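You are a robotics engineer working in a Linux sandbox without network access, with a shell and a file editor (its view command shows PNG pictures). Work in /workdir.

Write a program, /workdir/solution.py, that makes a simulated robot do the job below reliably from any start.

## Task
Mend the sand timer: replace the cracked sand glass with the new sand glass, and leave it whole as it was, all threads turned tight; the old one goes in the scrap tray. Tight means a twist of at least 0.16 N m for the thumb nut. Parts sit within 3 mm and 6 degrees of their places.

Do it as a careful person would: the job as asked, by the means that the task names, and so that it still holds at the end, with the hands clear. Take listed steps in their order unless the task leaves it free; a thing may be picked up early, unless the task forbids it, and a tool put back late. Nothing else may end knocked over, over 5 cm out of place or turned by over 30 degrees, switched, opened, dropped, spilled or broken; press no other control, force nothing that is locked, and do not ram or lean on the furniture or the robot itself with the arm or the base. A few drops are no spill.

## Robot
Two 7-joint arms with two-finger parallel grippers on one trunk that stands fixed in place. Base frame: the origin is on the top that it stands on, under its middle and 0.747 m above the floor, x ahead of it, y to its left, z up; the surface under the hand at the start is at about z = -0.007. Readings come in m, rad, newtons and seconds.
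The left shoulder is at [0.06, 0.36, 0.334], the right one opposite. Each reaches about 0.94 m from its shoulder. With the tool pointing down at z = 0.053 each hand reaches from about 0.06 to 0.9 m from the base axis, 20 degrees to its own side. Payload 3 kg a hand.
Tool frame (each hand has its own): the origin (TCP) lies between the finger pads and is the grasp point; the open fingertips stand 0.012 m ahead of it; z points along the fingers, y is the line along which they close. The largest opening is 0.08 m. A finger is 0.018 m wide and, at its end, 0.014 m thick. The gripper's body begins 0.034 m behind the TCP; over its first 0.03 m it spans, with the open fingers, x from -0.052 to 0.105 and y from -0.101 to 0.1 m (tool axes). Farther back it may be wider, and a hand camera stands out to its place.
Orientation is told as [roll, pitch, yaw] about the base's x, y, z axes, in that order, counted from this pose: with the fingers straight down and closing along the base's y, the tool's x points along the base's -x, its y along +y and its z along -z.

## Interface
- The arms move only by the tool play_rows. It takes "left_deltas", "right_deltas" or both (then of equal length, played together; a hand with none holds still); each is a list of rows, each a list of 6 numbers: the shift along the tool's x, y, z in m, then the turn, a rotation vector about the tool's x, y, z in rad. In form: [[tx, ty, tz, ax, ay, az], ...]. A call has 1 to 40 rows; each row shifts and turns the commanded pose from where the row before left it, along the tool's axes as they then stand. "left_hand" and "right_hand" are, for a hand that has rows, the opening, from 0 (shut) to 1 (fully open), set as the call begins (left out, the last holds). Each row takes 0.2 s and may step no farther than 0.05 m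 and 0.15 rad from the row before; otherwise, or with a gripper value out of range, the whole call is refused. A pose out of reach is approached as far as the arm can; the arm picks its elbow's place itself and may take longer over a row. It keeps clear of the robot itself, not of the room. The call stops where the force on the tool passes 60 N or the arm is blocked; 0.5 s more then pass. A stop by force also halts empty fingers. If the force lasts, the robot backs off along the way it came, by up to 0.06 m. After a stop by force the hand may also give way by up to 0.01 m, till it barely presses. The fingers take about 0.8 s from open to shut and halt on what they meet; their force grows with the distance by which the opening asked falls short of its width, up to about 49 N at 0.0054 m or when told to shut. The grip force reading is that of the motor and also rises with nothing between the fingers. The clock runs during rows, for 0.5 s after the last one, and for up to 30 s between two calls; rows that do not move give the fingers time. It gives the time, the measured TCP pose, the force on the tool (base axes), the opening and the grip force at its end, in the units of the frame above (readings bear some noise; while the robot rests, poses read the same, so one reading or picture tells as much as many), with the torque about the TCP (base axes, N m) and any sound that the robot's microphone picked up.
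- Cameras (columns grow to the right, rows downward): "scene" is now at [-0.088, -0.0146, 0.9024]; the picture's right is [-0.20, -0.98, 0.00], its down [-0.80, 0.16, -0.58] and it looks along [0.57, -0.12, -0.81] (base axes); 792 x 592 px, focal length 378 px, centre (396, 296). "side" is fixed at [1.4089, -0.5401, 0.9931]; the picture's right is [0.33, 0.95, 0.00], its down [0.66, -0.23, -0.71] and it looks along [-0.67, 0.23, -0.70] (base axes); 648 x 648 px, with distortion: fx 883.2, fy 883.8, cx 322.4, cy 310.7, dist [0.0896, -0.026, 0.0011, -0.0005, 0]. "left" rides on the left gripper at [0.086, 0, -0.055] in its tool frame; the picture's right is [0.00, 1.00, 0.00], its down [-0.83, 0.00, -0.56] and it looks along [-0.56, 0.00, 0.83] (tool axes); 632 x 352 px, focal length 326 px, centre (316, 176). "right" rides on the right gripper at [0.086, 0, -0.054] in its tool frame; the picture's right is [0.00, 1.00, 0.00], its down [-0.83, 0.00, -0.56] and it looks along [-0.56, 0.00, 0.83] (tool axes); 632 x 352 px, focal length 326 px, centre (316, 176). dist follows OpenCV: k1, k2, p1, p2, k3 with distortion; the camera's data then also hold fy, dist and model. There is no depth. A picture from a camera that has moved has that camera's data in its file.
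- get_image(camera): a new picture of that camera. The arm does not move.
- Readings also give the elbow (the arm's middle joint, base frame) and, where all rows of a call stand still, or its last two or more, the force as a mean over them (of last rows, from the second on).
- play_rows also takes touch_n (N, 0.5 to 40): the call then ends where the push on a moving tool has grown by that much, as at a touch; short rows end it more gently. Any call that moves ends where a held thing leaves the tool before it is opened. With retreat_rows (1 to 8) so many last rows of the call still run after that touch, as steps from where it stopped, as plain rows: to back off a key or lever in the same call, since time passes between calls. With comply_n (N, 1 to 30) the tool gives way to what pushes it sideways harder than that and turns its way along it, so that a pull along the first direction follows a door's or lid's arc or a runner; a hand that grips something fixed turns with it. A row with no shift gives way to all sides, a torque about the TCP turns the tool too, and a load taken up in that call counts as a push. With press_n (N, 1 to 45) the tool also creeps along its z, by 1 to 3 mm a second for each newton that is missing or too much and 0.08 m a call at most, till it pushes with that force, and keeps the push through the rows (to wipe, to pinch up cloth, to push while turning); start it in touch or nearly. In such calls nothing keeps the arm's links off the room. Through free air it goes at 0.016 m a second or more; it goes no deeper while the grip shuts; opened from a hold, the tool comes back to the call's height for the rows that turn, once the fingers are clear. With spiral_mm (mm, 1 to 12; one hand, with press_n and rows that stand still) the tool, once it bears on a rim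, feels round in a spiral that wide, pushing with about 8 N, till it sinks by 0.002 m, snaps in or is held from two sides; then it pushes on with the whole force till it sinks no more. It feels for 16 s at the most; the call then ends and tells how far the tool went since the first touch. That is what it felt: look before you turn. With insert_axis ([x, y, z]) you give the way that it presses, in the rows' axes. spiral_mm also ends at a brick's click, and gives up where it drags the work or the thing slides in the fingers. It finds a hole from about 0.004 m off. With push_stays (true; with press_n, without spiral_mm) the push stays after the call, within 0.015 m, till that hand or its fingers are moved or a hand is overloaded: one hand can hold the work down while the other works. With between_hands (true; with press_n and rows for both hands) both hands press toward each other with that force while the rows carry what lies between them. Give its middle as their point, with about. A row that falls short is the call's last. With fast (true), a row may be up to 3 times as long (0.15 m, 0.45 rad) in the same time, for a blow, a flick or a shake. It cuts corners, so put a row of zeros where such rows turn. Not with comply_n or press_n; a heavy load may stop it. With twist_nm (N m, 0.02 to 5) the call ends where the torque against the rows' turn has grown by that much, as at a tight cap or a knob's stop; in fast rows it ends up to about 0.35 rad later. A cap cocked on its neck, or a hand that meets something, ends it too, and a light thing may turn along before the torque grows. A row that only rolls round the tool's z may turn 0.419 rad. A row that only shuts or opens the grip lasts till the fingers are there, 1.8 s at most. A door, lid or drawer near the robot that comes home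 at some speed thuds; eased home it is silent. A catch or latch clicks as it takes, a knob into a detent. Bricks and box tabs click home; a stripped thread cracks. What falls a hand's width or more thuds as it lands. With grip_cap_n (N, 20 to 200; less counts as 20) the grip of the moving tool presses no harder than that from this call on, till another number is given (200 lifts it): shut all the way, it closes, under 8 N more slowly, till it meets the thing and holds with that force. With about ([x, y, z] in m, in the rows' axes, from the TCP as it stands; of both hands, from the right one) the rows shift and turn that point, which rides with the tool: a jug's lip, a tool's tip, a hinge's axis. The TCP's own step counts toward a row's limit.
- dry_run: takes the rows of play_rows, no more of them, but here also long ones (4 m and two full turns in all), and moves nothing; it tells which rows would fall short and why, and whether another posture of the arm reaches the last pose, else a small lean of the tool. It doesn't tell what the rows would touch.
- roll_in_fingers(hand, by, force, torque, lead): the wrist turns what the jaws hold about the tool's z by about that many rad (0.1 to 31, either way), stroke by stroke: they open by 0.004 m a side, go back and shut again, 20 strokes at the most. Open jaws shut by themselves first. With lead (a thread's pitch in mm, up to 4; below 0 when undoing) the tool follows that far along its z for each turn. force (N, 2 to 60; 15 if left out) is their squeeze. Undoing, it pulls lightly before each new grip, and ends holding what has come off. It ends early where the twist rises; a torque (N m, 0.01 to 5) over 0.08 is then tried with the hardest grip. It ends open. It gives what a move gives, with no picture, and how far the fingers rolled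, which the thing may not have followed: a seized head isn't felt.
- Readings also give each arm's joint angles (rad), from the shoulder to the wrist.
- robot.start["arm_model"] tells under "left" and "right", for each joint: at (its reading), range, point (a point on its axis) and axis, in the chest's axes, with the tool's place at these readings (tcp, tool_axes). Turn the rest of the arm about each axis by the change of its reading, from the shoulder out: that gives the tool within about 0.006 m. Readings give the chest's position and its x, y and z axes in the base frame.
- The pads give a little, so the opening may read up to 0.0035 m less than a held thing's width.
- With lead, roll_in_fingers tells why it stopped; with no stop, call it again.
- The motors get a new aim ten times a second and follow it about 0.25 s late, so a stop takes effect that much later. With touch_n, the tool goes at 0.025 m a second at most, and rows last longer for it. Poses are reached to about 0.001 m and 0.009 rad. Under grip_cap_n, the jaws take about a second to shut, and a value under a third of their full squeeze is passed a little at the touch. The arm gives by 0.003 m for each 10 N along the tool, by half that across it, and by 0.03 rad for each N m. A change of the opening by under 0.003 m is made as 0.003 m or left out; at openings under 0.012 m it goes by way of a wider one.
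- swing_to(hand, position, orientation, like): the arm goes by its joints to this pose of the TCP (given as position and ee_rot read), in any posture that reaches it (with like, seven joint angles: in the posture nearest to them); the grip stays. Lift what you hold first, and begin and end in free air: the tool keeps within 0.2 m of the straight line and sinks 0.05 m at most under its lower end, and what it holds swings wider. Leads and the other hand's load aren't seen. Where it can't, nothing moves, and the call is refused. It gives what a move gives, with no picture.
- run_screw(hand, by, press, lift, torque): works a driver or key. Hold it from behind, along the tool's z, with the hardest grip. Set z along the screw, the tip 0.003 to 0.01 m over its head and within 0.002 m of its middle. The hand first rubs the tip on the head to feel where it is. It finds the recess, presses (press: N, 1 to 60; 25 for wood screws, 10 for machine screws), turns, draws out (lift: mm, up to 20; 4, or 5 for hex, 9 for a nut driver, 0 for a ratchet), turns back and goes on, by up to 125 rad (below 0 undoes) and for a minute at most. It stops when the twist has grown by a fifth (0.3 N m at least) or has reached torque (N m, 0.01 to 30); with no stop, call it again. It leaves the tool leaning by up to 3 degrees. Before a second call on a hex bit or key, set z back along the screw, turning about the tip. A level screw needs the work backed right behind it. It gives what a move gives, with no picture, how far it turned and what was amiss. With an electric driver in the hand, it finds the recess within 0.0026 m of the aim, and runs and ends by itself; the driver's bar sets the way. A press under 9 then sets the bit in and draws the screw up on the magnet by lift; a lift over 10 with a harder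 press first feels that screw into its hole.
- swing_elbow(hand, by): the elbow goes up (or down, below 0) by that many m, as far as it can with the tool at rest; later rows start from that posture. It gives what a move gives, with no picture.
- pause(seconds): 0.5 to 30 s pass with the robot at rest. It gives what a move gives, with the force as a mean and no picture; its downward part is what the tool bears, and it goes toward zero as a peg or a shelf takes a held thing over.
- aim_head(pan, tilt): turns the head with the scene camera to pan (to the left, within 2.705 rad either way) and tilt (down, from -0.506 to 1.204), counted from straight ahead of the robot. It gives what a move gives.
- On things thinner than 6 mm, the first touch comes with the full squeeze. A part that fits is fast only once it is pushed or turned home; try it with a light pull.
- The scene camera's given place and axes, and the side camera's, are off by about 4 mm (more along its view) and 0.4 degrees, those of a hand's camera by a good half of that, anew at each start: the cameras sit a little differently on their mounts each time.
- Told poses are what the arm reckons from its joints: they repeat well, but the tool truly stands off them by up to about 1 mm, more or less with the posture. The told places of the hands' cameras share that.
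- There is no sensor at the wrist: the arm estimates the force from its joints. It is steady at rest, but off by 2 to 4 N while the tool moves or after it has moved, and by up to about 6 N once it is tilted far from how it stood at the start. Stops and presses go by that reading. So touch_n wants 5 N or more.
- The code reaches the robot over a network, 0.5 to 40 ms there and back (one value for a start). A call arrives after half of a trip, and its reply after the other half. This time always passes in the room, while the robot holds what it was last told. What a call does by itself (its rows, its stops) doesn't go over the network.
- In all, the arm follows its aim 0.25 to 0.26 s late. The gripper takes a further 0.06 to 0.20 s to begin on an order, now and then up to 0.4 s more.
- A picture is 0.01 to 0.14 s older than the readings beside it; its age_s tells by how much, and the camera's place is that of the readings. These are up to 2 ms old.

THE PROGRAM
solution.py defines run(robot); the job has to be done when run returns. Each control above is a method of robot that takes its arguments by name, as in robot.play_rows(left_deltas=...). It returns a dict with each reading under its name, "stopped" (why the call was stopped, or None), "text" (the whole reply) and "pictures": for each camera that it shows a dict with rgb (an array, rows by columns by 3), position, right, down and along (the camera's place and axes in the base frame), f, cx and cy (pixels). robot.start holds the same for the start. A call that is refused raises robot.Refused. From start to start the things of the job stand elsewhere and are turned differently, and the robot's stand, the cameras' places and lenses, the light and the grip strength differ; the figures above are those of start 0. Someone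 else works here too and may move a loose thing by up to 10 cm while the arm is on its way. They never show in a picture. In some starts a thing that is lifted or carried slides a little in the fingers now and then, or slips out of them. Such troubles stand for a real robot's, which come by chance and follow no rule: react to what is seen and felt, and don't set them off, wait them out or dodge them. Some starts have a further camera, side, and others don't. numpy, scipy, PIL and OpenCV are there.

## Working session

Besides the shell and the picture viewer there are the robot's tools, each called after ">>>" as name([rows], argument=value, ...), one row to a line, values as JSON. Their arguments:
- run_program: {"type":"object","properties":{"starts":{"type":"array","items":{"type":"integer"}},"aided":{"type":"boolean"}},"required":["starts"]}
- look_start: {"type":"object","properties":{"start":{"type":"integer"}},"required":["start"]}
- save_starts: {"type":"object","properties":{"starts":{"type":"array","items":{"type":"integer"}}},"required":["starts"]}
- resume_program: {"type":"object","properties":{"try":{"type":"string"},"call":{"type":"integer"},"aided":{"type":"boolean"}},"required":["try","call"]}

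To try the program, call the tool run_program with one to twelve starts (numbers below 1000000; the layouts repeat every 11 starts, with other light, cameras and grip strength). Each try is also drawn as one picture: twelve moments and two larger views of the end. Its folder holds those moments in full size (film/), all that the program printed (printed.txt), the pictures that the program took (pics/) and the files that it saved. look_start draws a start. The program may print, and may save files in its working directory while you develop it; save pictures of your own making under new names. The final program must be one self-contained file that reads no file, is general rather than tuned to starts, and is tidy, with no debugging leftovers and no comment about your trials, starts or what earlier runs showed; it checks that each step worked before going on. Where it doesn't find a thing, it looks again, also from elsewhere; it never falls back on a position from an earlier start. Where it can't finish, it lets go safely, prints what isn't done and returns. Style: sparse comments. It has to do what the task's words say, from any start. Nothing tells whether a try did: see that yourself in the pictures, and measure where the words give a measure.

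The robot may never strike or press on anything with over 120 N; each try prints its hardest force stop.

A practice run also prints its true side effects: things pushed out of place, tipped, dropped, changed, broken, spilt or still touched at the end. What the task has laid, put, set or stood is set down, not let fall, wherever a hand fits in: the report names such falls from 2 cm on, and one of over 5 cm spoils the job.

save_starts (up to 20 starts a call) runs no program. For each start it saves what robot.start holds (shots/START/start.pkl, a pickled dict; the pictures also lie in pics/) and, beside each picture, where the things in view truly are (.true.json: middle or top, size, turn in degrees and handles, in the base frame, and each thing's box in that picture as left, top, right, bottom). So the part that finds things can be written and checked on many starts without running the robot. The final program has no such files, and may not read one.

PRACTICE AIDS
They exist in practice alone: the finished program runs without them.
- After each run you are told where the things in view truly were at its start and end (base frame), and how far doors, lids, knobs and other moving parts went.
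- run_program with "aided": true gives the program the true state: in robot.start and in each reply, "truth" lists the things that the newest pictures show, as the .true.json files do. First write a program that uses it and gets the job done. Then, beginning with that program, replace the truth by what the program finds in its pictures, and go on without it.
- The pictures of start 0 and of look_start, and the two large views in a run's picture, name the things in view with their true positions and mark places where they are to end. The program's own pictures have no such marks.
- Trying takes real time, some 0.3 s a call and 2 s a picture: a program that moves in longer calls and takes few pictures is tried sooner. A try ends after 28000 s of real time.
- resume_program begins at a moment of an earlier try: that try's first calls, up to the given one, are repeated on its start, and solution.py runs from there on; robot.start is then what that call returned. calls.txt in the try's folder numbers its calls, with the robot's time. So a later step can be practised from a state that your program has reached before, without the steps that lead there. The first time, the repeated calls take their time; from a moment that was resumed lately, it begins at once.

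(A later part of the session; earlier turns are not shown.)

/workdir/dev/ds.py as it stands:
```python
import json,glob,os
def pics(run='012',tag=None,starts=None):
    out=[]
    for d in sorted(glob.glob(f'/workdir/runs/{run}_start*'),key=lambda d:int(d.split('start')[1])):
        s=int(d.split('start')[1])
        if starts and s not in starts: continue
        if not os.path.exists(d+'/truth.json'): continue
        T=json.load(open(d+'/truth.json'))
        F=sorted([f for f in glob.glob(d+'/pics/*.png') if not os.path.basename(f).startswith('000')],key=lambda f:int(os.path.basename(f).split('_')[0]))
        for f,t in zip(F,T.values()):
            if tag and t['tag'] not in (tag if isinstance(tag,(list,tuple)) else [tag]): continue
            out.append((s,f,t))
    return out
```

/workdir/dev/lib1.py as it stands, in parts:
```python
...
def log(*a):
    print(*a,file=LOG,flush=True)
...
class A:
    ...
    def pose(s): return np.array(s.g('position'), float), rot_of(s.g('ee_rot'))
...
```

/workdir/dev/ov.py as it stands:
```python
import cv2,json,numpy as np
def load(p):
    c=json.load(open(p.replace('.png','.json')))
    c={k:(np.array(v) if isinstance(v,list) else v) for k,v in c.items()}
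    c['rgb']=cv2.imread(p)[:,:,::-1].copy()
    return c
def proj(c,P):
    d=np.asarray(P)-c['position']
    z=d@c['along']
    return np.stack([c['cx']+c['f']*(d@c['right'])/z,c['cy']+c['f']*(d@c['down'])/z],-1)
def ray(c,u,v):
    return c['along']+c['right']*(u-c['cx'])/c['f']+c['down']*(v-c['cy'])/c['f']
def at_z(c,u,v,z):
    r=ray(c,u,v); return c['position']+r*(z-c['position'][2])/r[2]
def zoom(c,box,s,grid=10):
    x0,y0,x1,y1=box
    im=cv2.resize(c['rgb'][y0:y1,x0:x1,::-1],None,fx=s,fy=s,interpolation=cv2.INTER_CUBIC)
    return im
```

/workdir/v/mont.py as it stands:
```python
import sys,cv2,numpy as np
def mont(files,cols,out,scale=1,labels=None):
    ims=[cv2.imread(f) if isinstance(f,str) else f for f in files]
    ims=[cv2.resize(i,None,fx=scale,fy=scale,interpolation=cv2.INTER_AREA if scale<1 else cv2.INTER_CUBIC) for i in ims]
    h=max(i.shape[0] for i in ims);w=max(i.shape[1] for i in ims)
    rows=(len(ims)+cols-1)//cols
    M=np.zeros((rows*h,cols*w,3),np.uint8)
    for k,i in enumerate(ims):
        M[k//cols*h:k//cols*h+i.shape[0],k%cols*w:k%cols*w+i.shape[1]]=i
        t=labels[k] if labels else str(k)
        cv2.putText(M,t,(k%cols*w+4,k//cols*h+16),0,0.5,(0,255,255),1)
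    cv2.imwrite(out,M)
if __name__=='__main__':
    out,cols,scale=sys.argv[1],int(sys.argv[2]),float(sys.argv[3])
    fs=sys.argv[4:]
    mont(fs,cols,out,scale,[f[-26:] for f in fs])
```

View /workdir/v/b.png

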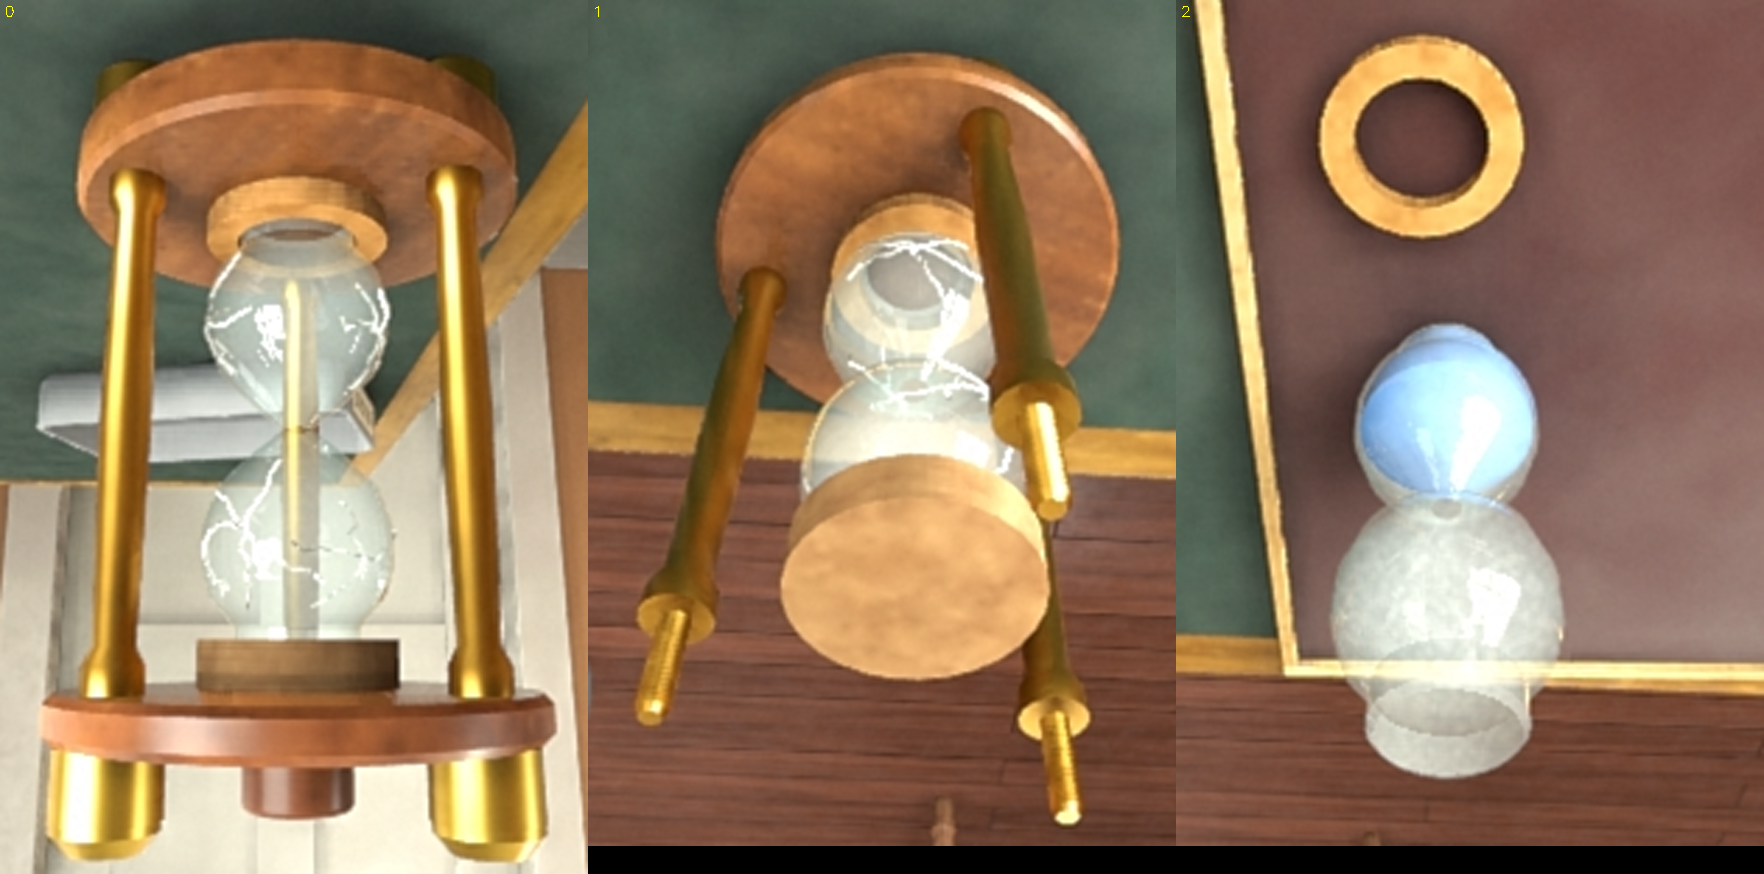

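```bash
mkdir -p /workdir/src; cd /workdir; cat > src/a_head.py <<'E'
"""Replace the cracked glass of a sand timer with the new one and screw the timer together again."""
import math
from collections import namedtuple

import cv2
import numpy as np
from scipy import ndimage
from scipy.optimize import least_squares
from scipy.spatial import cKDTree
from scipy.spatial.transform import Rotation

TURN = 2 * math.pi
UP = np.array([0.0, 0.0, 1.0])


def turn_z(angle):
    return Rotation.from_rotvec([0, 0, angle]).as_matrix()


def unit(v):
    return v / (np.linalg.norm(v, axis=-1, keepdims=True) + 1e-12)


def wrap(angle, period=TURN):
    return (angle + period / 2) % period - period / 2


E
cat > src/b_shapes.py <<'E'
# ---------------------------------------------------------------- shapes

# A turned solid: its profile runs from the foot up as (radius, height); one point alone is a ring.
Solid = namedtuple("Solid", "profile at opaque")


def solid(profile_mm, at=(0, 0, 0), opaque=True):
    return Solid(np.array(profile_mm, float) / 1000, np.array(at, float), opaque)


def moved(solids, by):
    return [s._replace(at=s.at + by) for s in solids]


POSTS = [0.045 * np.array([math.cos(k * TURN / 3), math.sin(k * TURN / 3), 0]) for k in range(3)]
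SEAT_Z, CUP_Z, PLATE_Z, NUT_Z, STUD_Z = 0.030, 0.139, 0.151, 0.161, 0.171
NUT_H, CUP_H, PLATE_H, GLASS_H = 0.020, 0.011, 0.026, 0.116

NUT = [solid([(0, 0), (11.4, 0), (11.4, 16), (8.2, 20), (0, 20)])]
CUP = [solid([(0, 0), (24, 0), (24, 11), (0, 11)])]
DISC = [solid([(0, 0), (56, 0), (57.5, 1.5), (57.5, 8.5), (56, 10), (0, 10)]),
        solid([(12.3, 10), (12.3, 24.5), (11.5, 26), (0, 26)])]
HOLES = [solid([(3.7, 10)], p, False) for p in POSTS]
PLATE = DISC + HOLES
STUDS = [solid([(2.5, 151), (2.5, 170), (1.7, 171), (0, 171)], p) for p in POSTS]
BASE = [solid([(0, 12), (58, 12), (58, 28), (56, 30), (0, 30)]),
        solid([(24, 30), (24, 37), (16.2, 37)])]
FRAME = BASE + STUDS + [solid([(7, 30), (7, 34), (5.5, 38), (5.5, 143), (7, 147), (7, 151), (0, 151)], p)
                        for p in POSTS]
BULB = [(15, 10), (19, 15), (22, 21), (23.4, 28), (22.8, 34), (20, 41), (14, 49), (7, 55), (3, 58)]
GLASS = [solid([(0, 0), (15, 0)] + BULB + [(r, 116 - z) for r, z in BULB[-2::-1]] + [(15, 116), (0, 116)],
               opaque=False)]


def outline(solids, eye, step):
    """Points and tangents of the creases and silhouettes that are seen from eye, and whose they are."""
    points, tangents, owner = [], [], []
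    for index, s in enumerate(solids):
        r, z = s.profile.T
        e = eye - s.at
        rho, phi = math.hypot(e[0], e[1]) + 1e-9, math.atan2(e[1], e[0])
        normal = unit(np.c_[np.diff(z), -np.diff(r)])
        level = normal[:, 1] * (e[2] - z[:-1]) - normal[:, 0] * r[:-1]
        for k in np.flatnonzero(r > 0):
            a = np.linspace(-math.pi, math.pi, max(12, int(TURN * r[k] / step)), endpoint=False)
            front = [normal[j, 0] * rho * np.cos(a) + level[j] > 0 for j in (k - 1, k) if 0 <= j < len(normal)]
            if len(front) == 2 and normal[k - 1] @ normal[k] > 0.85:
                a = a[front[0] != front[1]]
            elif front and s.opaque:
                a = a[front[0] | front[-1]]
            c, n = np.cos(a + phi), np.sin(a + phi)
            points.append(s.at + np.c_[r[k] * c, r[k] * n, np.full(len(a), z[k])])
            tangents.append(np.c_[-n, c, 0 * a])
            owner.append(np.full(len(a), index * 100 + k))
        for j in np.flatnonzero(np.abs(level) < np.abs(normal[:, 0]) * rho):
            half = math.acos(-level[j] / (normal[j, 0] * rho))
            for a in (phi - half, phi + half):
                ends = s.at + np.c_[r[j:j + 2] * math.cos(a), r[j:j + 2] * math.sin(a), z[j:j + 2]]
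                side = ends[1] - ends[0]
                count = max(1, int(np.linalg.norm(np.cross(side, unit(eye - ends[0]))) / step))
                points.append(ends[0] + np.outer((np.arange(count) + 0.5) / count, side))
                tangents.append(np.tile(unit(side), (count, 1)))
                owner.append(np.full(count, index * 100 + 50 + j))
    points, tangents, owner = (np.concatenate(v) for v in (points, tangents, owner))
    seen = ~hidden(points, solids, eye)
    return points[seen], tangents[seen], owner[seen]


def hidden(points, solids, eye):
    """Which points lie behind the opaque solids, each taken as a stack of slightly smaller drums."""
    ray = eye - points
    ray[np.abs(ray[:, 2]) < 1e-9, 2] = 1e-9
    flat = (ray[:, :2] ** 2).sum(1) + 1e-12
    out = np.zeros(len(points), bool)
    for s in solids:
        q = points - s.at
        nearest = -(q[:, :2] * ray[:, :2]).sum(1) / flat
        for (r0, z0), (r1, z1) in zip(s.profile[:-1], s.profile[1:]):
            if s.opaque and z1 - z0 > 0.001:
                t0, t1 = (z0 + 3e-4 - q[:, 2]) / ray[:, 2], (z1 - 3e-4 - q[:, 2]) / ray[:, 2]
                low, high = np.maximum(np.minimum(t0, t1), 0), np.minimum(np.maximum(t0, t1), 1)
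                at = q[:, :2] + ray[:, :2] * np.clip(nearest, low, high)[:, None]
                out |= (low < high) & (np.hypot(*at.T) < min(r0, r1) - 3e-4)
    return out


E
cat > src/c_view.py <<'E'
# ---------------------------------------------------------------- seeing

class Pose(namedtuple("Pose", "p R")):
    def apply(self, points):
        return points @ self.R.T + self.p

    def local(self, points):
        return (points - self.p) @ self.R

    def __matmul__(self, other):
        return Pose(self.apply(other.p), self.R @ other.R)

    def inverse(self):
        return Pose(self.local(np.zeros(3)), self.R.T)

    def nudged(self, d):
        """Shifted in the outer axes and turned about its own."""
        return Pose(self.p + d[:3], self.R @ Rotation.from_rotvec(d[3:]).as_matrix())

    @property
    def yaw(self):
        return math.atan2(self.R[1, 0], self.R[0, 0])

    @property
    def tilt(self):
        return math.acos(np.clip(self.R[2, 2], -1, 1))


def upright(p, yaw=0.0):
    return Pose(np.array(p, float), turn_z(yaw))


class View:
    """A picture, its camera and its edges."""
    BINS = 8

    def __init__(self, picture):
        self.rgb = picture["rgb"]
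        self.f, self.centre = picture["f"], np.array([picture["cx"], picture["cy"]]) - 0.5
        if picture.get("dist") is not None:
            lens = np.array([[self.f, 0, picture["cx"]], [0, picture.get("fy", self.f), picture["cy"]], [0, 0, 1]])
            plain = lens.copy()
            plain[1, 1] = self.f
            self.rgb = cv2.undistort(self.rgb, lens, np.array(picture["dist"], float), None, plain)
        axes = Rotation.from_matrix(np.array([picture[k] for k in ("right", "down", "along")], float).T)
        self.camera = Pose(np.array(picture["position"], float), axes.as_matrix())
        self.covered = np.zeros(self.rgb.shape[:2], np.uint8)
        self.tree = self.gaps = None

    def project(self, points, camera=None):
        q = (camera or self.camera).local(points)
        return q[..., :2] / np.maximum(q[..., 2:], 1e-3) * self.f + self.centre

    def on_level(self, pixels, z):
        ray = np.concatenate([(pixels - self.centre) / self.f, np.ones(np.shape(pixels)[:-1] + (1,))], -1)
        ray = ray @ self.camera.R.T
        return self.camera.p + ray * (z - self.camera.p[2]) / np.minimum(ray[..., 2:], -1e-3)

    def cover(self, points):
        cv2.fillConvexPoly(self.covered, cv2.convexHull(np.int32(self.project(points).clip(-9999, 9999))), 1)

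    def cells(self, pixels):
        """Rows and columns of pixels, and whether each is in open view."""
        height, width = self.covered.shape
        col, row = np.moveaxis(np.rint(pixels).astype(int), -1, 0)
        inside = (col > 1) & (col < width - 2) & (row > 1) & (row < height - 2)
        row, col = row.clip(0, height - 1), col.clip(0, width - 1)
        return row, col, inside & (self.covered[row, col] == 0)

    def find_edges(self):
        if self.tree is not None:
            return
        image = cv2.GaussianBlur(np.log(self.rgb.astype(np.float32) + 60), (0, 0), 0.9)
        gx, gy = (cv2.Scharr(image, cv2.CV_32F, *d) / 32 for d in ((1, 0), (0, 1)))
        xx, yy, xy = ((a * b).sum(2) for a, b in ((gx, gx), (gy, gy), (gx, gy)))
        power = np.sqrt(np.hypot(xx - yy, 2 * xy))
        row, col = np.nonzero(power > max(0.012, 3 * np.median(power)))
        angle = 0.5 * np.arctan2(2 * xy[row, col], (xx - yy)[row, col])
        normal = np.c_[np.cos(angle), np.sin(angle)]
        here = power[row, col]
        fore, aft = (ndimage.map_coordinates(power, [row + k * normal[:, 1], col + k * normal[:, 0]], order=1,
                                             mode="nearest") for k in (1, -1))
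        peak = (here > fore) & (here >= aft)
        shift = 0.5 * (fore - aft)[peak] / (2 * here - fore - aft)[peak]
        self.edges = np.c_[col, row][peak] + normal[peak] * shift[:, None]
        self.angles = angle[peak]
        self.tree = cKDTree(self.keys(self.edges, self.angles))

    @staticmethod
    def keys(pixels, angles):
        return np.c_[pixels, 2.5 * np.cos(2 * angles), 2.5 * np.sin(2 * angles)]

    def edge_gaps(self):
        """For each direction, the distance from every pixel to an edge that runs that way."""
        if self.gaps is None:
            self.find_edges()
            row, col, _ = self.cells(self.edges)
            self.gaps = np.empty((self.BINS,) + self.covered.shape, np.float32)
            for k in range(self.BINS):
                alike = np.abs(wrap(self.angles - k * math.pi / self.BINS, math.pi)) < 0.85 * math.pi / self.BINS
                blank = np.ones(self.covered.shape, np.uint8)
                blank[row[alike], col[alike]] = 0
                self.gaps[k] = cv2.distanceTransform(blank, cv2.DIST_L2, 3)
        return self.gaps

    def contour(self, solids, pose, spacing=2.0, camera=None):
        """The model's outline in its own axes, with each point's pixel and edge direction."""
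        camera = camera or self.camera
        eye = pose.local(camera.p)
        step = spacing * np.linalg.norm(eye - solids[0].at) / self.f
        points, tangents, owner = outline(solids, eye, step)
        pixels = self.project(pose.apply(points), camera)
        along = self.project(pose.apply(points + 1e-4 * tangents), camera) - pixels
        return points, pixels, np.arctan2(along[:, 0], -along[:, 1]), owner

    def match(self, solids, pose, camera=None):
        """Outline points in open view, their normals, the nearest like edges and the distances to them."""
        self.find_edges()
        points, pixels, angles, owner = self.contour(solids, pose, camera=camera)
        keep = self.cells(pixels)[2]
        gap, index = self.tree.query(self.keys(pixels[keep], angles[keep]))
        normals = np.c_[np.cos(angles), np.sin(angles)][keep]
        return points[keep], normals, self.edges[index.clip(0, len(self.edges) - 1)], gap, owner[keep]

    def score(self, solids, pose, part=None):
        """The share of the outline (of the first `part` solids) that lies on edges; 0 if too little is in view."""
        _, _, _, gap, owner = self.match(solids, pose)
        if part:
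            gap = gap[owner < 100 * part]
        return float(np.exp(-(gap / 1.6) ** 4).mean()) if len(gap) >= 12 else 0.0

    def scan(self, solids, pose, shifts, slack):
        """A quick score of the model at each of many shifts."""
        gaps = self.edge_gaps()
        points, _, angles, _ = self.contour(solids, pose, 3.0)
        pick = np.linspace(0, len(points) - 1, min(len(points), 160)).astype(int)
        bins = np.rint(angles[pick] / math.pi * self.BINS).astype(int) % self.BINS
        row, col, seen = self.cells(self.project(pose.apply(points[pick]) + shifts[:, None]))
        hits = np.exp(-(gaps[bins, row, col] / slack) ** 2) * seen
        return hits.sum(1) / np.maximum(seen.sum(1), 0.5 * len(pick))


def refine(views, solids, pose, spread, mount_spread=(0,) * 6):
    """Pull a pose, and optionally the camera's mount, onto the edges; spread is how far each may be off."""
    spread = np.r_[spread, mount_spread].astype(float)
    free = np.flatnonzero(spread)
    change = np.zeros(12)

    def placed(d):
        mount = upright([0, 0, 0]).nudged(d[6:])
        return pose.nudged(d[:6]), [v.camera @ mount for v in views]

    for reach in (3.0, 2.2, 1.6, 1.4):
        now, cameras = placed(change)
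        pairs = []
        for view, camera in zip(views, cameras):
            points, normals, edges, gap, _ = view.match(solids, now, camera)
            near = gap < reach + 0.5
            pairs.append((points[near], normals[near], edges[near]))

        def errors(x):
            change[free] = x * spread[free]
            now, cameras = placed(change)
            out = [((view.project(now.apply(points), camera) - edges) * normals).sum(1)
                   for view, camera, (points, normals, edges) in zip(views, cameras, pairs)]
            out = np.concatenate(out) / (reach / 3)
            return np.r_[np.sign(out) * np.sqrt(np.log1p(out ** 2)) * 0.6, x]

        change[free] = least_squares(errors, change[free] / spread[free], diff_step=None, max_nfev=12).x * spread[free]
    return placed(change)[0], upright([0, 0, 0]).nudged(change[6:])


E
cat > dev/vis.py <<'E'
import sys,json,glob,pickle
sys.path[:0]=['/workdir/dev','/workdir/v']
exec(''.join(open(f).read() for f in sorted(glob.glob('/workdir/src/[a-f]_*.py'))))
import ov
from ds import pics
from mont import mont
def lv(f): return View(ov.load(f))
def draw(v,items,s=2,edges=False,box=None):
    im=cv2.resize(v.rgb[:,:,::-1],None,fx=s,fy=s,interpolation=cv2.INTER_CUBIC)
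    if edges:
        v.find_edges()
        for u in v.edges: cv2.circle(im,tuple(np.int32((u+0.5)*s)),0,(255,255,0),-1)
    for so,po in items:
        pts,n,e,gap,o=v.match(so,po)
        for u,g in zip(v.project(po.apply(pts)),gap): cv2.circle(im,tuple(np.int32((u+0.5)*s)),1,(0,255,0) if g<1.6 else (0,0,255),-1)
    if box: im=im[box[1]*s:box[3]*s,box[0]*s:box[2]*s]
    return im
def T(t,name,i=0): return [x for x in t['truth'] if x['name']==name][i]
def tframe(t):
    f=T(t,'timer frame'); return upright(np.array(f['centre'])-[0,0,0.0853],math.radians(f['yaw']+90))
def timer(nuts=(0,1,2)):
    s=moved(DISC,UP*PLATE_Z)+FRAME
    for k in nuts: s=s+moved(NUT,POSTS[k]+UP*NUT_Z)
    return s
E
python3 - <<'E'
exec(open('/workdir/dev/vis.py').read())
import time
ims=[]
for s,f,t in pics(tag='timer',starts=[4,8])[::3]+pics(tag='nut_near',starts=[4,9])[::2]:
    v=lv(f); p=tframe(t); S=timer()
    t0=time.time()
    g=np.mgrid[-5:6,-5:6,-4:5].reshape(3,-1).T*0.001
    sc=v.scan(S,p,g,2.0); p=Pose(p.p+g[sc.argmax()],p.R); t1=time.time()
    q,_=refine([v],S,p,[.003,.003,.003,0,0,.05])
    print(s,g[sc.argmax()],sc.max(),np.round((q.p-tframe(t).p)*1000,1),v.score(S,q),t1-t0,time.time()-t1)
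    ims.append(draw(v,[(S,q)],edges=True,box=(90,0,500,300)))
mont(ims,2,'v/b.png')
E
```

```text
4 [ 0.002  0.    -0.004] 0.5639145966548069 [ 2.6  0.6 -6.2] 0.6069002887205655 0.06273102760314941 0.09827852249145508
8 [-0.003  0.001  0.003] 0.6791319005629596 [-3.1  0.4  3.2] 0.6650558809470584 0.05010390281677246 0.09165382385253906
4 [-0.001  0.    -0.004] 0.5542734950041968 [-1.7 -0.2 -4.6] 0.5091370473573928 0.05348777770996094 0.08932828903198242
9 [-0.004  0.    -0.004] 0.6301055658059042 [-4.1 -0.8 -5. ] 0.6878917256227945 0.05619668960571289 0.09448552131652832
```

View /workdir/v/b.png

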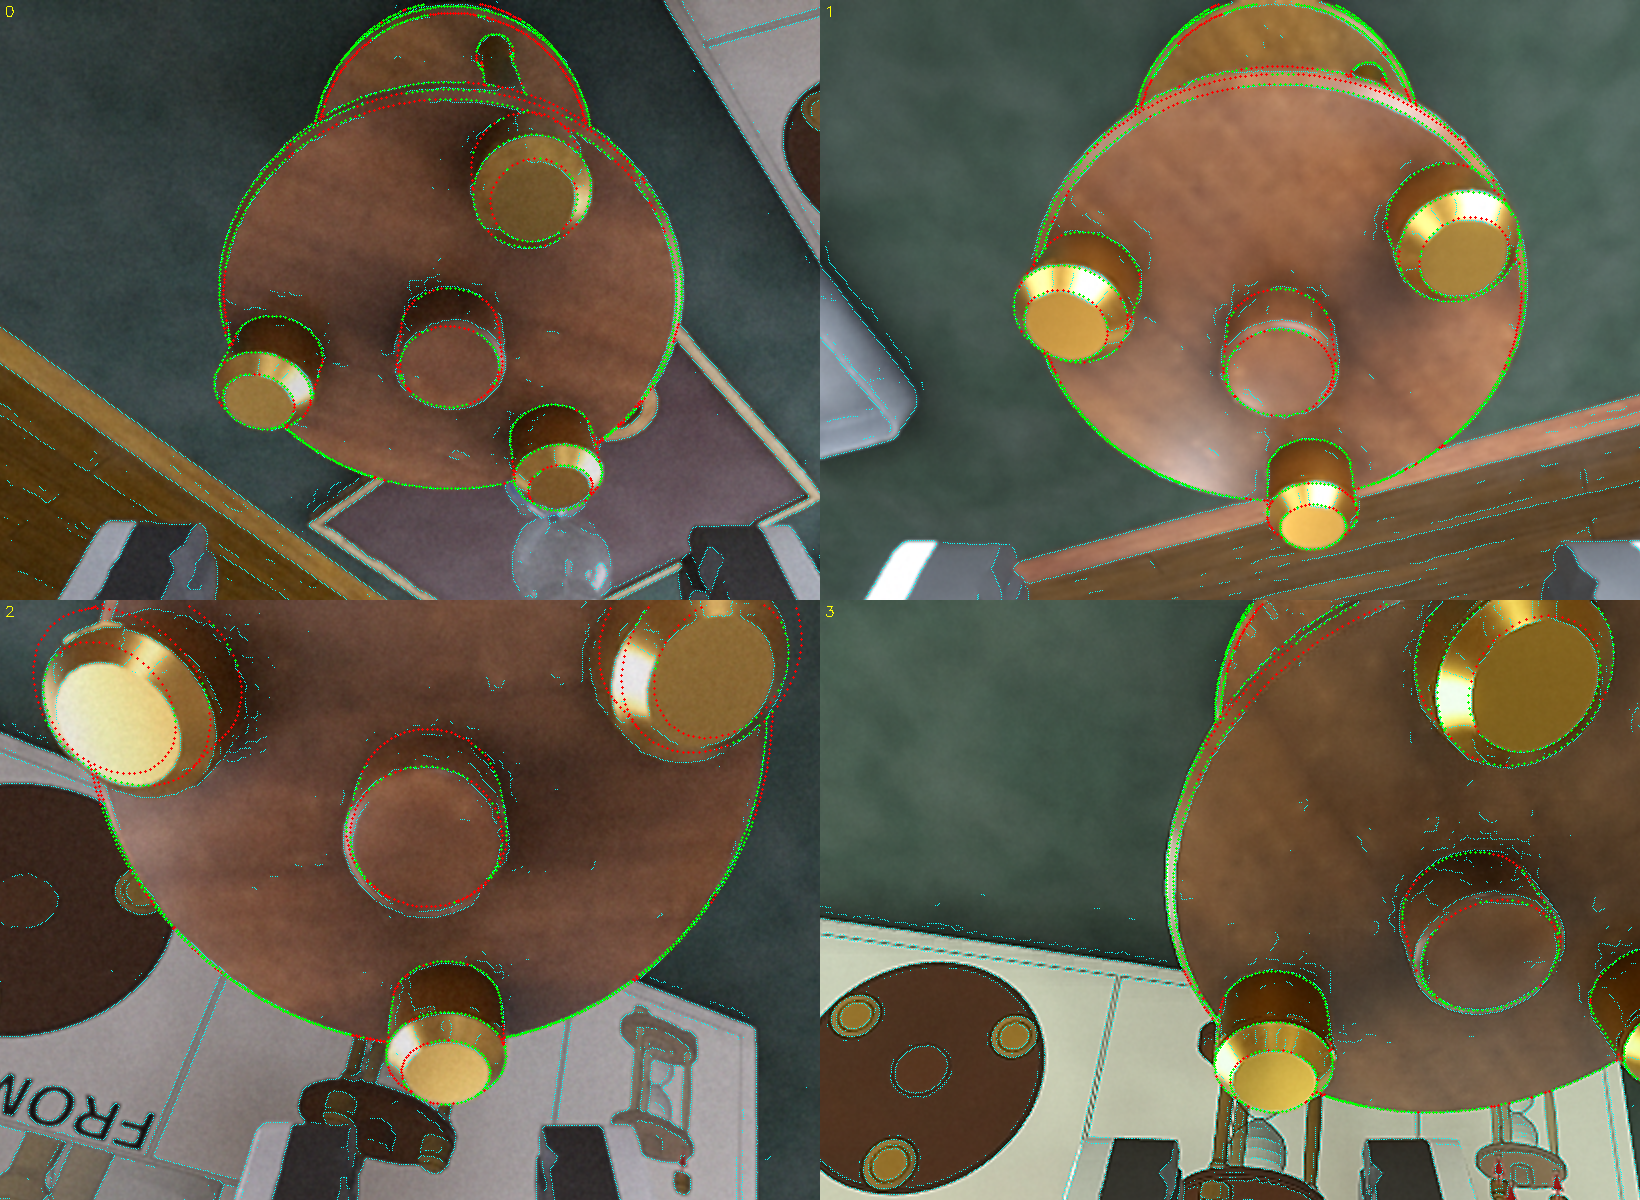

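```bash
cd /workdir; cat >> dev/vis.py <<'E'
def grid(r,step,rz=0,sz=None):
    a=np.arange(-r,r+1e-9,step); z=np.arange(-rz,rz+1e-9,sz or step)
    return np.stack(np.meshgrid(a,a,z),-1).reshape(-1,3)
def single(v,S,p,r=0.009,rz=0.009):
    g=grid(r,0.001,rz,0.0015); sc=v.scan(S,p,g,2.5); p=Pose(p.p+g[sc.argmax()],p.R)
    return refine([v],S,p,[.003,.003,.003,0,0,.05])[0]
def calib(vs,S,p0):
    P=[single(v,S,p0) for v in vs]
    A=np.concatenate([np.c_[np.eye(3),-v.camera.R] for v in vs]+[np.c_[np.zeros((3,3)),np.eye(3)*0.1]])
    x=np.linalg.lstsq(A,np.concatenate([q.p for q in P]+[np.zeros(3)]),rcond=None)[0]
    m0=upright(x[3:])
    for v in vs: v.camera=v.camera@m0
    q,m=refine(vs,S,Pose(x[:3],P[0].R),[.003,.003,.003,0,0,.05],[.002]*3+[.005]*3)
    for v in vs: v.camera=v.camera@m
    return q,m0@m
def shape_stats(items,names):
    acc={}
    for v,S,q in items:
        pts,n,e,gap,o=v.match(S,q)
        u=v.project(q.apply(pts)); res=((e-u)*n).sum(1)
        at=np.array([S[i//100].at for i in o]); rad=unit((pts-at)*[1,1,0])
        jr=((v.project(q.apply(pts+1e-3*rad))-u)*n).sum(1); jz=((v.project(q.apply(pts+1e-3*UP))-u)*n).sum(1)
        for i in range(len(o)):
            key=(names[o[i]//100],o[i]%100,tuple(np.round(S[o[i]//100].profile[o[i]%50]*1000,2).tolist()))
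            acc.setdefault(key,[]).append((jr[i],jz[i],res[i],gap[i]))
    for key in sorted(acc):
        a=np.array(acc[key]); ok=a[:,3]<3.0
        if ok.sum()<10: print(key,len(a),'few'); continue
        r=least_squares(lambda x:np.r_[a[ok,:2]@x-a[ok,2],x*1.0],[0,0],loss='cauchy',f_scale=0.5)
        print(key,len(a),'hit %.2f'%(a[:,3]<1.6).mean(),'dr %.2f dz %.2f'%tuple(r.x),'mad %.2f'%np.median(np.abs(r.fun)))
E
cat > dev/cal1.py <<'E'
exec(open('/workdir/dev/vis.py').read())
S=timer(); items=[]; M={}
for st in [0,1,2,4,5,6,7,8,9,10,14,18]:
    L=pics(tag=['timer','timer_high'],starts=[st]); vs=[lv(f) for s,f,t in L]; p0=tframe(L[0][2])
    q,m=calib(vs,S,p0); M[st]=(q.p,q.R,m.p,m.R,L[0][1].split('_')[-1][:-4])
    out=[]
    for s,f,t in pics(tag=['nut_near'],starts=[st]):
        v=lv(f); v.camera=v.camera@m; r=refine([v],S,q,[.003,.003,.003,0,0,.05])[0]; out.append(np.round((r.p-q.p)*1000,2)); items.append((v,S,r))
    print(st,'err',np.round((q.p-p0.p)*1000,1),'yaw %.1f'%math.degrees(wrap(q.yaw-p0.yaw)),'mount',np.round(m.p*1000,1),np.round(np.degrees(Rotation.from_matrix(m.R).as_rotvec()),2),[round(v.score(S,q),2) for v in vs],*out)
    items+=[(v,S,q) for v in vs]
pickle.dump(M,open('/workdir/dev/mounts.pkl','wb'))
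shape_stats(items,['disc','knob','base','seat']+['stud']*3+['post']*3+['nut']*3)
E
python3 dev/cal1.py
```

```text
0 err [ 0.2 -0.   4.4] yaw -0.2 mount [-0.4  4.5  0.6] [ 0.14 -0.08 -0.12] [0.66, 0.63, 0.65, 0.65] [-0.13 -0.09  0.29] [ 0.05  0.14 -0.31]
1 err [ 0.2  0.2 -4.5] yaw 0.4 mount [0.3 0.2 0.5] [0.12 0.04 0.05] [0.34, 0.71, 0.68, 0.71] [-0.25 -0.28  0.01] [-0.54 -0.11 -0.8 ]
2 err [ 1.   0.1 -3.6] yaw -0.0 mount [-1.7  1.2  0.1] [-0.01  0.18 -0.07] [0.71, 0.68, 0.66, 0.67] [-0.32  0.25 -0.22] [-0.2  -0.22 -0.41]
4 err [ 0.1 -0.9 -7.2] yaw -0.0 mount [ 1.8 -2.7 -0.7] [ 0.03 -0.15 -0.01] [0.6, 0.6, 0.62, 0.59] [-0.45 -0.25 -0.41] [-0.07  0.33 -0.19]
5 err [-0.3  0.2  0.3] yaw 0.7 mount [-1.4  0.2 -2.5] [ 0.2  -0.06 -0.09] [0.69, 0.68, 0.65, 0.65] [-0.49 -0.02 -0.3 ] [ 0.52 -0.09  0.42]
6 err [ 0.1  0.8 -2.6] yaw 0.4 mount [ 0.3 -4.5 -3. ] [-0.07 -0.01 -0.07] [0.67, 0.65, 0.7, 0.67] [-0.16 -0.11 -0.18] [ 0.07  0.45 -0.19]
7 err [-0.6  0.9 -0.2] yaw 0.9 mount [-0.5  1.7  2.1] [ 0.21  0.04 -0.07] [0.75, 0.7, 0.68, 0.7] [-0.43  0.05  0.  ] [ 0.03  0.16 -0.4 ]
8 err [0.4 0.2 4.3] yaw 0.1 mount [-1.   3.8  1.3] [ 0.18 -0.03  0.01] [0.67, 0.68, 0.62, 0.66] [-0.43  0.18 -0.53] [ 0.14  0.31 -0.76]
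9 err [ 0.1 -0.4 -5.8] yaw -0.0 mount [ 0.8 -3.4 -1.3] [ 0.11 -0.03 -0.12] [0.71, 0.7, 0.69, 0.71] [-0.31 -0.2  -0.25] [ 0.14 -0.01 -0.18]
10 err [ 0.4 -0.4 -1.3] yaw 0.2 mount [1.3 2.7 3.1] [ 0.16  0.1  -0.09] [0.69, 0.72, 0.66, 0.68] [-0.08 -0.32  0.14] [ 0.24 -0.26 -0.25]
14 err [-0.1 -0.9  2.6] yaw 0.1 mount [ 4.9  1.8 -0.1] [-0.04 -0.04 -0.01] [0.65, 0.64, 0.66, 0.65] [-0.22  0.43 -0.1 ] [-0.33  1.28 -0.16]
18 err [-0.1  0.  -3.3] yaw 0.5 mount [-1.3 -0.4  1.2] [0.03 0.19 0.18] [0.62, 0.64, 0.61, 0.61] [-0.4  -0.08 -0.14] [0.03 0.19 0.11]
('base', np.int64(1), (58.0, 12.0)) 3870 hit 0.77 dr -0.30 dz 3.58 mad 0.34
('base', np.int64(2), (58.0, 28.0)) 7522 hit 0.94 dr 0.21 dz -0.06 mad 0.27
('base', np.int64(3), (56.0, 30.0)) 7477 hit 0.50 dr 0.01 dz 1.79 mad 0.47
('base', np.int64(51), (58.0, 12.0)) 379 hit 0.98 dr 0.14 dz 0.00 mad 0.20
('disc', np.int64(2), (57.5, 1.5)) 5524 hit 0.83 dr 0.12 dz 0.19 mad 0.37
('disc', np.int64(3), (57.5, 8.5)) 16774 hit 0.79 dr 0.33 dz -0.42 mad 0.36
('disc', np.int64(4), (56.0, 10.0)) 18762 hit 0.73 dr -0.26 dz 0.32 mad 0.36
('disc', np.int64(52), (57.5, 1.5)) 278 hit 0.92 dr 0.36 dz 0.00 mad 0.29
('disc', np.int64(53), (57.5, 8.5)) 92 hit 0.85 dr 0.01 dz 0.02 mad 0.23
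('knob', np.int64(0), (12.3, 10.0)) 2379 hit 0.48 dr 0.45 dz -0.07 mad 0.33
('knob', np.int64(1), (12.3, 24.5)) 1438 hit 0.56 dr 0.53 dz -0.30 mad 0.61
('knob', np.int64(2), (11.5, 26.0)) 4934 hit 0.61 dr 0.08 dz 0.12 mad 0.82
('knob', np.int64(50), (12.3, 10.0)) 990 hit 0.47 dr 0.49 dz 0.00 mad 0.61
('knob', np.int64(51), (12.3, 24.5)) 120 hit 0.55 dr -0.08 dz -0.05 mad 1.02
('nut', np.int64(1), (11.4, 0.0)) 6319 hit 0.76 dr 0.10 dz -0.18 mad 0.31
('nut', np.int64(2), (11.4, 16.0)) 11838 hit 0.77 dr 0.06 dz -0.03 mad 0.41
('nut', np.int64(3), (8.2, 20.0)) 10102 hit 0.67 dr -0.20 dz 0.20 mad 0.36
('nut', np.int64(51), (11.4, 0.0)) 3304 hit 0.69 dr 0.06 dz 0.00 mad 0.54
('nut', np.int64(52), (11.4, 16.0)) 525 hit 0.71 dr -0.08 dz 0.02 mad 0.38
('post', np.int64(0), (7.0, 30.0)) 1337 hit 0.93 dr -0.33 dz -0.16 mad 0.21
('post', np.int64(1), (7.0, 34.0)) 584 hit 0.67 dr -0.14 dz -0.02 mad 0.34
('post', np.int64(2), (5.5, 38.0)) 202 hit 0.32 dr 1.14 dz -4.72 mad 0.62
('post', np.int64(50), (7.0, 30.0)) 130 hit 0.82 dr -0.19 dz 0.00 mad 0.21
('post', np.int64(51), (7.0, 34.0)) 4 few
('post', np.int64(52), (5.5, 38.0)) 1552 hit 0.61 dr -0.32 dz 0.00 mad 0.52
('seat', np.int64(0), (24.0, 30.0)) 765 hit 0.68 dr -0.15 dz -0.04 mad 0.37
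('seat', np.int64(1), (24.0, 37.0)) 1008 hit 0.70 dr 0.16 dz 0.42 mad 0.26
('seat', np.int64(2), (16.2, 37.0)) 631 hit 0.56 dr -0.03 dz -0.40 mad 0.52
('seat', np.int64(50), (24.0, 30.0)) 60 hit 0.93 dr 0.07 dz 0.00 mad 0.25
```

```bash
cd /workdir; python3 - <<'E'
import re
p='src/b_shapes.py'; s=open(p).read()
s=s.replace("(11.4, 0), (11.4, 16), (8.2, 20)","(11.5, 0), (11.5, 16), (8, 20)")
s=s.replace("(56, 0), (57.5, 1.5), (57.5, 8.5), (56, 10)","(55.8, 0), (57.8, 2), (57.8, 8), (55.8, 10)")
s=s.replace("(12.3, 10), (12.3, 24.5), (11.5, 26)","(12.8, 10), (12.8, 24), (11, 26)")
s=s.replace("(0, 12), (58, 12), (58, 28), (56, 30)","(0, 16), (58, 16), (58, 28), (56, 30)")
s=s.replace("(7, 30), (7, 34), (5.5, 38), (5.5, 143), (7, 147), (7, 151)","(6.8, 30), (6.8, 34), (5.1, 38), (5.1, 143), (6.8, 147), (6.8, 151)")
open(p,'w').write(s)
E
python3 dev/cal1.py | tail -30 | sed 's/np.int64//' | grep -E "base|disc|knob|nut"
cat > dev/cal2.py <<'E'
exec(open('/workdir/dev/vis.py').read())
vs=[lv(f'/workdir/runs/002_start3/pics/{n:03d}_left.png') for n in (2,4,6,9)]
p0=upright([0.544,0.058,-0.004],math.radians(151)); q,m=calib(vs,timer(),p0); print(q.p,m.p)
def L(f):
    v=lv(f'/workdir/runs/{f}_left.png'); v.camera=v.camera@m; return v
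p1=upright([0.544,0.059,q.p[2]],math.radians(157))
ims=[];it=[]
def fit(f,S,p,rz=0.001):
    v=L(f); g=grid(0.008,0.001,rz,0.001); sc=v.scan(S,p,g,2.5); p=Pose(p.p+g[sc.argmax()],p.R)
    r=refine([v],S,p,[.003,.003,.001,0,0,.05])[0]; print(f,np.round(r.p*1000,2),'%.2f'%math.degrees(r.yaw),'%.2f'%v.score(S,r)); ims.append(draw(v,[(S,r)],box=(170,0,470,340))); return (v,S,r)
S=timer(()); shape_stats([fit(f'006_start3/pics/{n}',S,p1) for n in (215,217)],['disc','knob','base','seat']+['stud']*3+['post']*3)
S=FRAME+moved(CUP,UP*CUP_Z); shape_stats([fit(f'006_start3/pics/{n}',S,p1) for n in (237,239)],['base','seat']+['stud']*3+['post']*3+['cup'])
S=PLATE; shape_stats([fit(f'006_start3/pics/233',S,upright([0.447,-0.089,q.p[2]],math.radians(157)))],['disc','knob']+['hole']*3)
shape_stats([fit(f'002_start3/pics/{n}',GLASS,upright([0.501,0.269,q.p[2]+0.008])) for n in ('018','020')],['glass'])
mont(ims[1:],3,'v/b.png')
E
python3 dev/cal2.py | sed 's/np.int64//' | grep -v -E "'(base|disc|knob)"
```

```text
('base', (1), (58.0, 16.0)) 3989 hit 0.89 dr -0.24 dz 0.59 mad 0.33
('base', (2), (58.0, 28.0)) 7501 hit 0.95 dr 0.20 dz -0.00 mad 0.28
('base', (3), (56.0, 30.0)) 7452 hit 0.50 dr 0.03 dz 2.12 mad 0.49
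('base', (51), (58.0, 16.0)) 270 hit 0.99 dr 0.14 dz 0.00 mad 0.18
('disc', (2), (57.8, 2.0)) 5536 hit 0.83 dr -0.04 dz -0.21 mad 0.32
('disc', (3), (57.8, 8.0)) 16815 hit 0.85 dr 0.10 dz -0.08 mad 0.33
('disc', (4), (55.8, 10.0)) 18389 hit 0.75 dr -0.01 dz 0.16 mad 0.31
('disc', (52), (57.8, 2.0)) 259 hit 1.00 dr 0.12 dz 0.00 mad 0.22
('disc', (53), (57.8, 8.0)) 91 hit 0.87 dr 0.05 dz 0.05 mad 0.23
('knob', (0), (12.8, 10.0)) 2462 hit 0.60 dr 0.05 dz -0.16 mad 0.32
('knob', (1), (12.8, 24.0)) 5184 hit 0.65 dr 0.05 dz 0.66 mad 0.49
('knob', (2), (11.0, 26.0)) 4714 hit 0.41 dr 0.41 dz -0.40 mad 0.67
('knob', (50), (12.8, 10.0)) 966 hit 0.75 dr 0.16 dz 0.00 mad 0.43
('knob', (51), (12.8, 24.0)) 28 hit 0.29 dr 0.03 dz 0.03 mad 1.03
('nut', (1), (11.5, 0.0)) 6371 hit 0.77 dr 0.06 dz -0.27 mad 0.30
('nut', (2), (11.5, 16.0)) 12292 hit 0.78 dr -0.02 dz -0.19 mad 0.35
('nut', (3), (8.0, 20.0)) 9864 hit 0.73 dr -0.01 dz 0.04 mad 0.32
('nut', (51), (11.5, 0.0)) 3315 hit 0.70 dr 0.02 dz 0.00 mad 0.53
('nut', (52), (11.5, 16.0)) 478 hit 0.74 dr -0.07 dz 0.02 mad 0.33
[ 0.54400016  0.05740412 -0.00347016] [-0.00091168 -0.00053538 -0.00330426]
006_start3/pics/215 [542.56  59.3   -3.15] 157.85 0.63
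006_start3/pics/217 [542.59  59.08  -3.22] 155.97 0.60
('post', (0), (6.8, 30.0)) 37 hit 0.22 dr -1.24 dz -0.06 mad 0.49
('post', (1), (6.8, 34.0)) 20 hit 0.30 dr 0.30 dz -0.02 mad 0.74
('post', (2), (5.1, 38.0)) 8 few
('post', (50), (6.8, 30.0)) 4 few
('post', (52), (5.1, 38.0)) 41 hit 0.17 dr -0.44 dz 0.00 mad 1.40
('stud', (1), (2.5, 170.0)) 78 hit 0.24 dr 0.04 dz 0.26 mad 0.80
('stud', (2), (1.7, 171.0)) 72 hit 0.28 dr -0.03 dz 0.97 mad 0.73
('stud', (50), (2.5, 151.0)) 50 hit 0.64 dr -0.09 dz 0.00 mad 0.50
('stud', (51), (2.5, 170.0)) 6 few
006_start3/pics/237 [543.87  58.72  -3.38] 157.31 0.62
006_start3/pics/239 [543.76  58.74  -3.52] 156.99 0.63
('cup', (1), (24.0, 0.0)) 69 hit 0.83 dr 0.26 dz 0.33 mad 0.65
('cup', (2), (24.0, 11.0)) 162 hit 0.77 dr 0.37 dz -0.18 mad 0.78
('cup', (51), (24.0, 0.0)) 12 hit 0.67 dr -0.34 dz 0.00 mad 0.35
('post', (0), (6.8, 30.0)) 54 hit 0.87 dr -0.02 dz -0.26 mad 0.20
('post', (1), (6.8, 34.0)) 23 hit 0.74 dr -0.04 dz -0.20 mad 0.26
('post', (2), (5.1, 38.0)) 9 few
('post', (3), (5.1, 143.0)) 12 hit 0.33 dr 0.80 dz -0.04 mad 0.44
('post', (4), (6.8, 147.0)) 31 hit 0.71 dr 0.04 dz -0.21 mad 0.33
('post', (5), (6.8, 151.0)) 117 hit 0.79 dr 0.09 dz -0.33 mad 0.33
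('post', (50), (6.8, 30.0)) 10 hit 1.00 dr -0.00 dz 0.00 mad 0.17
('post', (51), (6.8, 34.0)) 1 few
('post', (52), (5.1, 38.0)) 208 hit 0.75 dr 0.00 dz 0.00 mad 0.59
('post', (53), (5.1, 143.0)) 10 hit 0.50 dr 0.50 dz -0.11 mad 0.32
('post', (54), (6.8, 147.0)) 12 hit 0.67 dr 0.02 dz 0.00 mad 0.26
('seat', (0), (24.0, 30.0)) 60 hit 0.62 dr -0.28 dz -0.41 mad 0.47
('seat', (1), (24.0, 37.0)) 123 hit 0.61 dr 0.09 dz 0.18 mad 0.19
('seat', (2), (16.2, 37.0)) 108 hit 0.49 dr 0.00 dz 0.03 mad 0.43
('seat', (50), (24.0, 30.0)) 2 few
('stud', (0), (2.5, 151.0)) 30 hit 0.33 dr 0.33 dz -0.03 mad 0.54
('stud', (1), (2.5, 170.0)) 55 hit 0.31 dr -0.47 dz 0.79 mad 0.36
('stud', (2), (1.7, 171.0)) 72 hit 0.54 dr 0.23 dz -0.09 mad 0.23
('stud', (50), (2.5, 151.0)) 72 hit 0.83 dr 0.16 dz 0.00 mad 0.33
('stud', (51), (2.5, 170.0)) 10 hit 1.00 dr 0.08 dz 0.06 mad 0.08
006_start3/pics/233 [447.42 -89.27  -2.43] 157.12 0.79
('hole', (0), (3.7, 10.0)) 66 hit 1.00 dr -0.09 dz -0.19 mad 0.21
002_start3/pics/018 [500.52 268.92   6.04] 0.00 0.43
002_start3/pics/020 [501.64 268.99   5.76] 0.01 0.36
('glass', (1), (15.0, 0.0)) 116 hit 0.25 dr 0.12 dz 0.48 mad 0.29
('glass', (2), (15.0, 10.0)) 116 hit 0.10 dr -0.25 dz 0.45 mad 0.37
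('glass', (3), (19.0, 15.0)) 15 hit 0.20 dr -1.20 dz 0.16 mad 0.31
('glass', (4), (22.0, 21.0)) 31 hit 0.74 dr -0.01 dz -0.12 mad 0.32
('glass', (5), (23.4, 28.0)) 36 hit 1.00 dr 0.01 dz -1.02 mad 0.22
('glass', (6), (22.8, 34.0)) 32 hit 0.66 dr 0.26 dz 0.10 mad 0.38
('glass', (7), (20.0, 41.0)) 31 hit 0.45 dr 0.63 dz -0.02 mad 0.27
('glass', (8), (14.0, 49.0)) 13 few
('glass', (10), (3.0, 58.0)) 24 hit 0.75 dr 0.20 dz -0.57 mad 0.38
('glass', (12), (14.0, 67.0)) 10 few
('glass', (13), (20.0, 75.0)) 10 few
('glass', (14), (22.8, 82.0)) 38 hit 0.47 dr 0.28 dz 0.25 mad 0.45
('glass', (15), (23.4, 88.0)) 24 hit 1.00 dr 0.06 dz 1.45 mad 0.22
('glass', (16), (22.0, 95.0)) 22 hit 0.77 dr 0.43 dz 0.62 mad 0.19
('glass', (17), (19.0, 101.0)) 27 hit 0.59 dr -0.78 dz 0.37 mad 0.63
('glass', (18), (15.0, 106.0)) 116 hit 0.53 dr -0.26 dz 0.02 mad 0.46
('glass', (19), (15.0, 116.0)) 116 hit 0.34 dr -0.26 dz -1.38 mad 0.30
('glass', (51), (15.0, 0.0)) 10 few
('glass', (53), (19.0, 15.0)) 2 few
('glass', (54), (22.0, 21.0)) 6 few
('glass', (55), (23.4, 28.0)) 6 few
('glass', (56), (22.8, 34.0)) 6 few
('glass', (57), (20.0, 41.0)) 4 few
('glass', (62), (14.0, 67.0)) 4 few
('glass', (63), (20.0, 75.0)) 6 few
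('glass', (64), (22.8, 82.0)) 6 few
('glass', (65), (23.4, 88.0)) 10 hit 0.70 dr 0.61 dz 0.05 mad 0.18
('glass', (66), (22.0, 95.0)) 8 few
('glass', (67), (19.0, 101.0)) 4 few
('glass', (68), (15.0, 106.0)) 16 hit 0.62 dr -0.15 dz 0.00 mad 0.22
```

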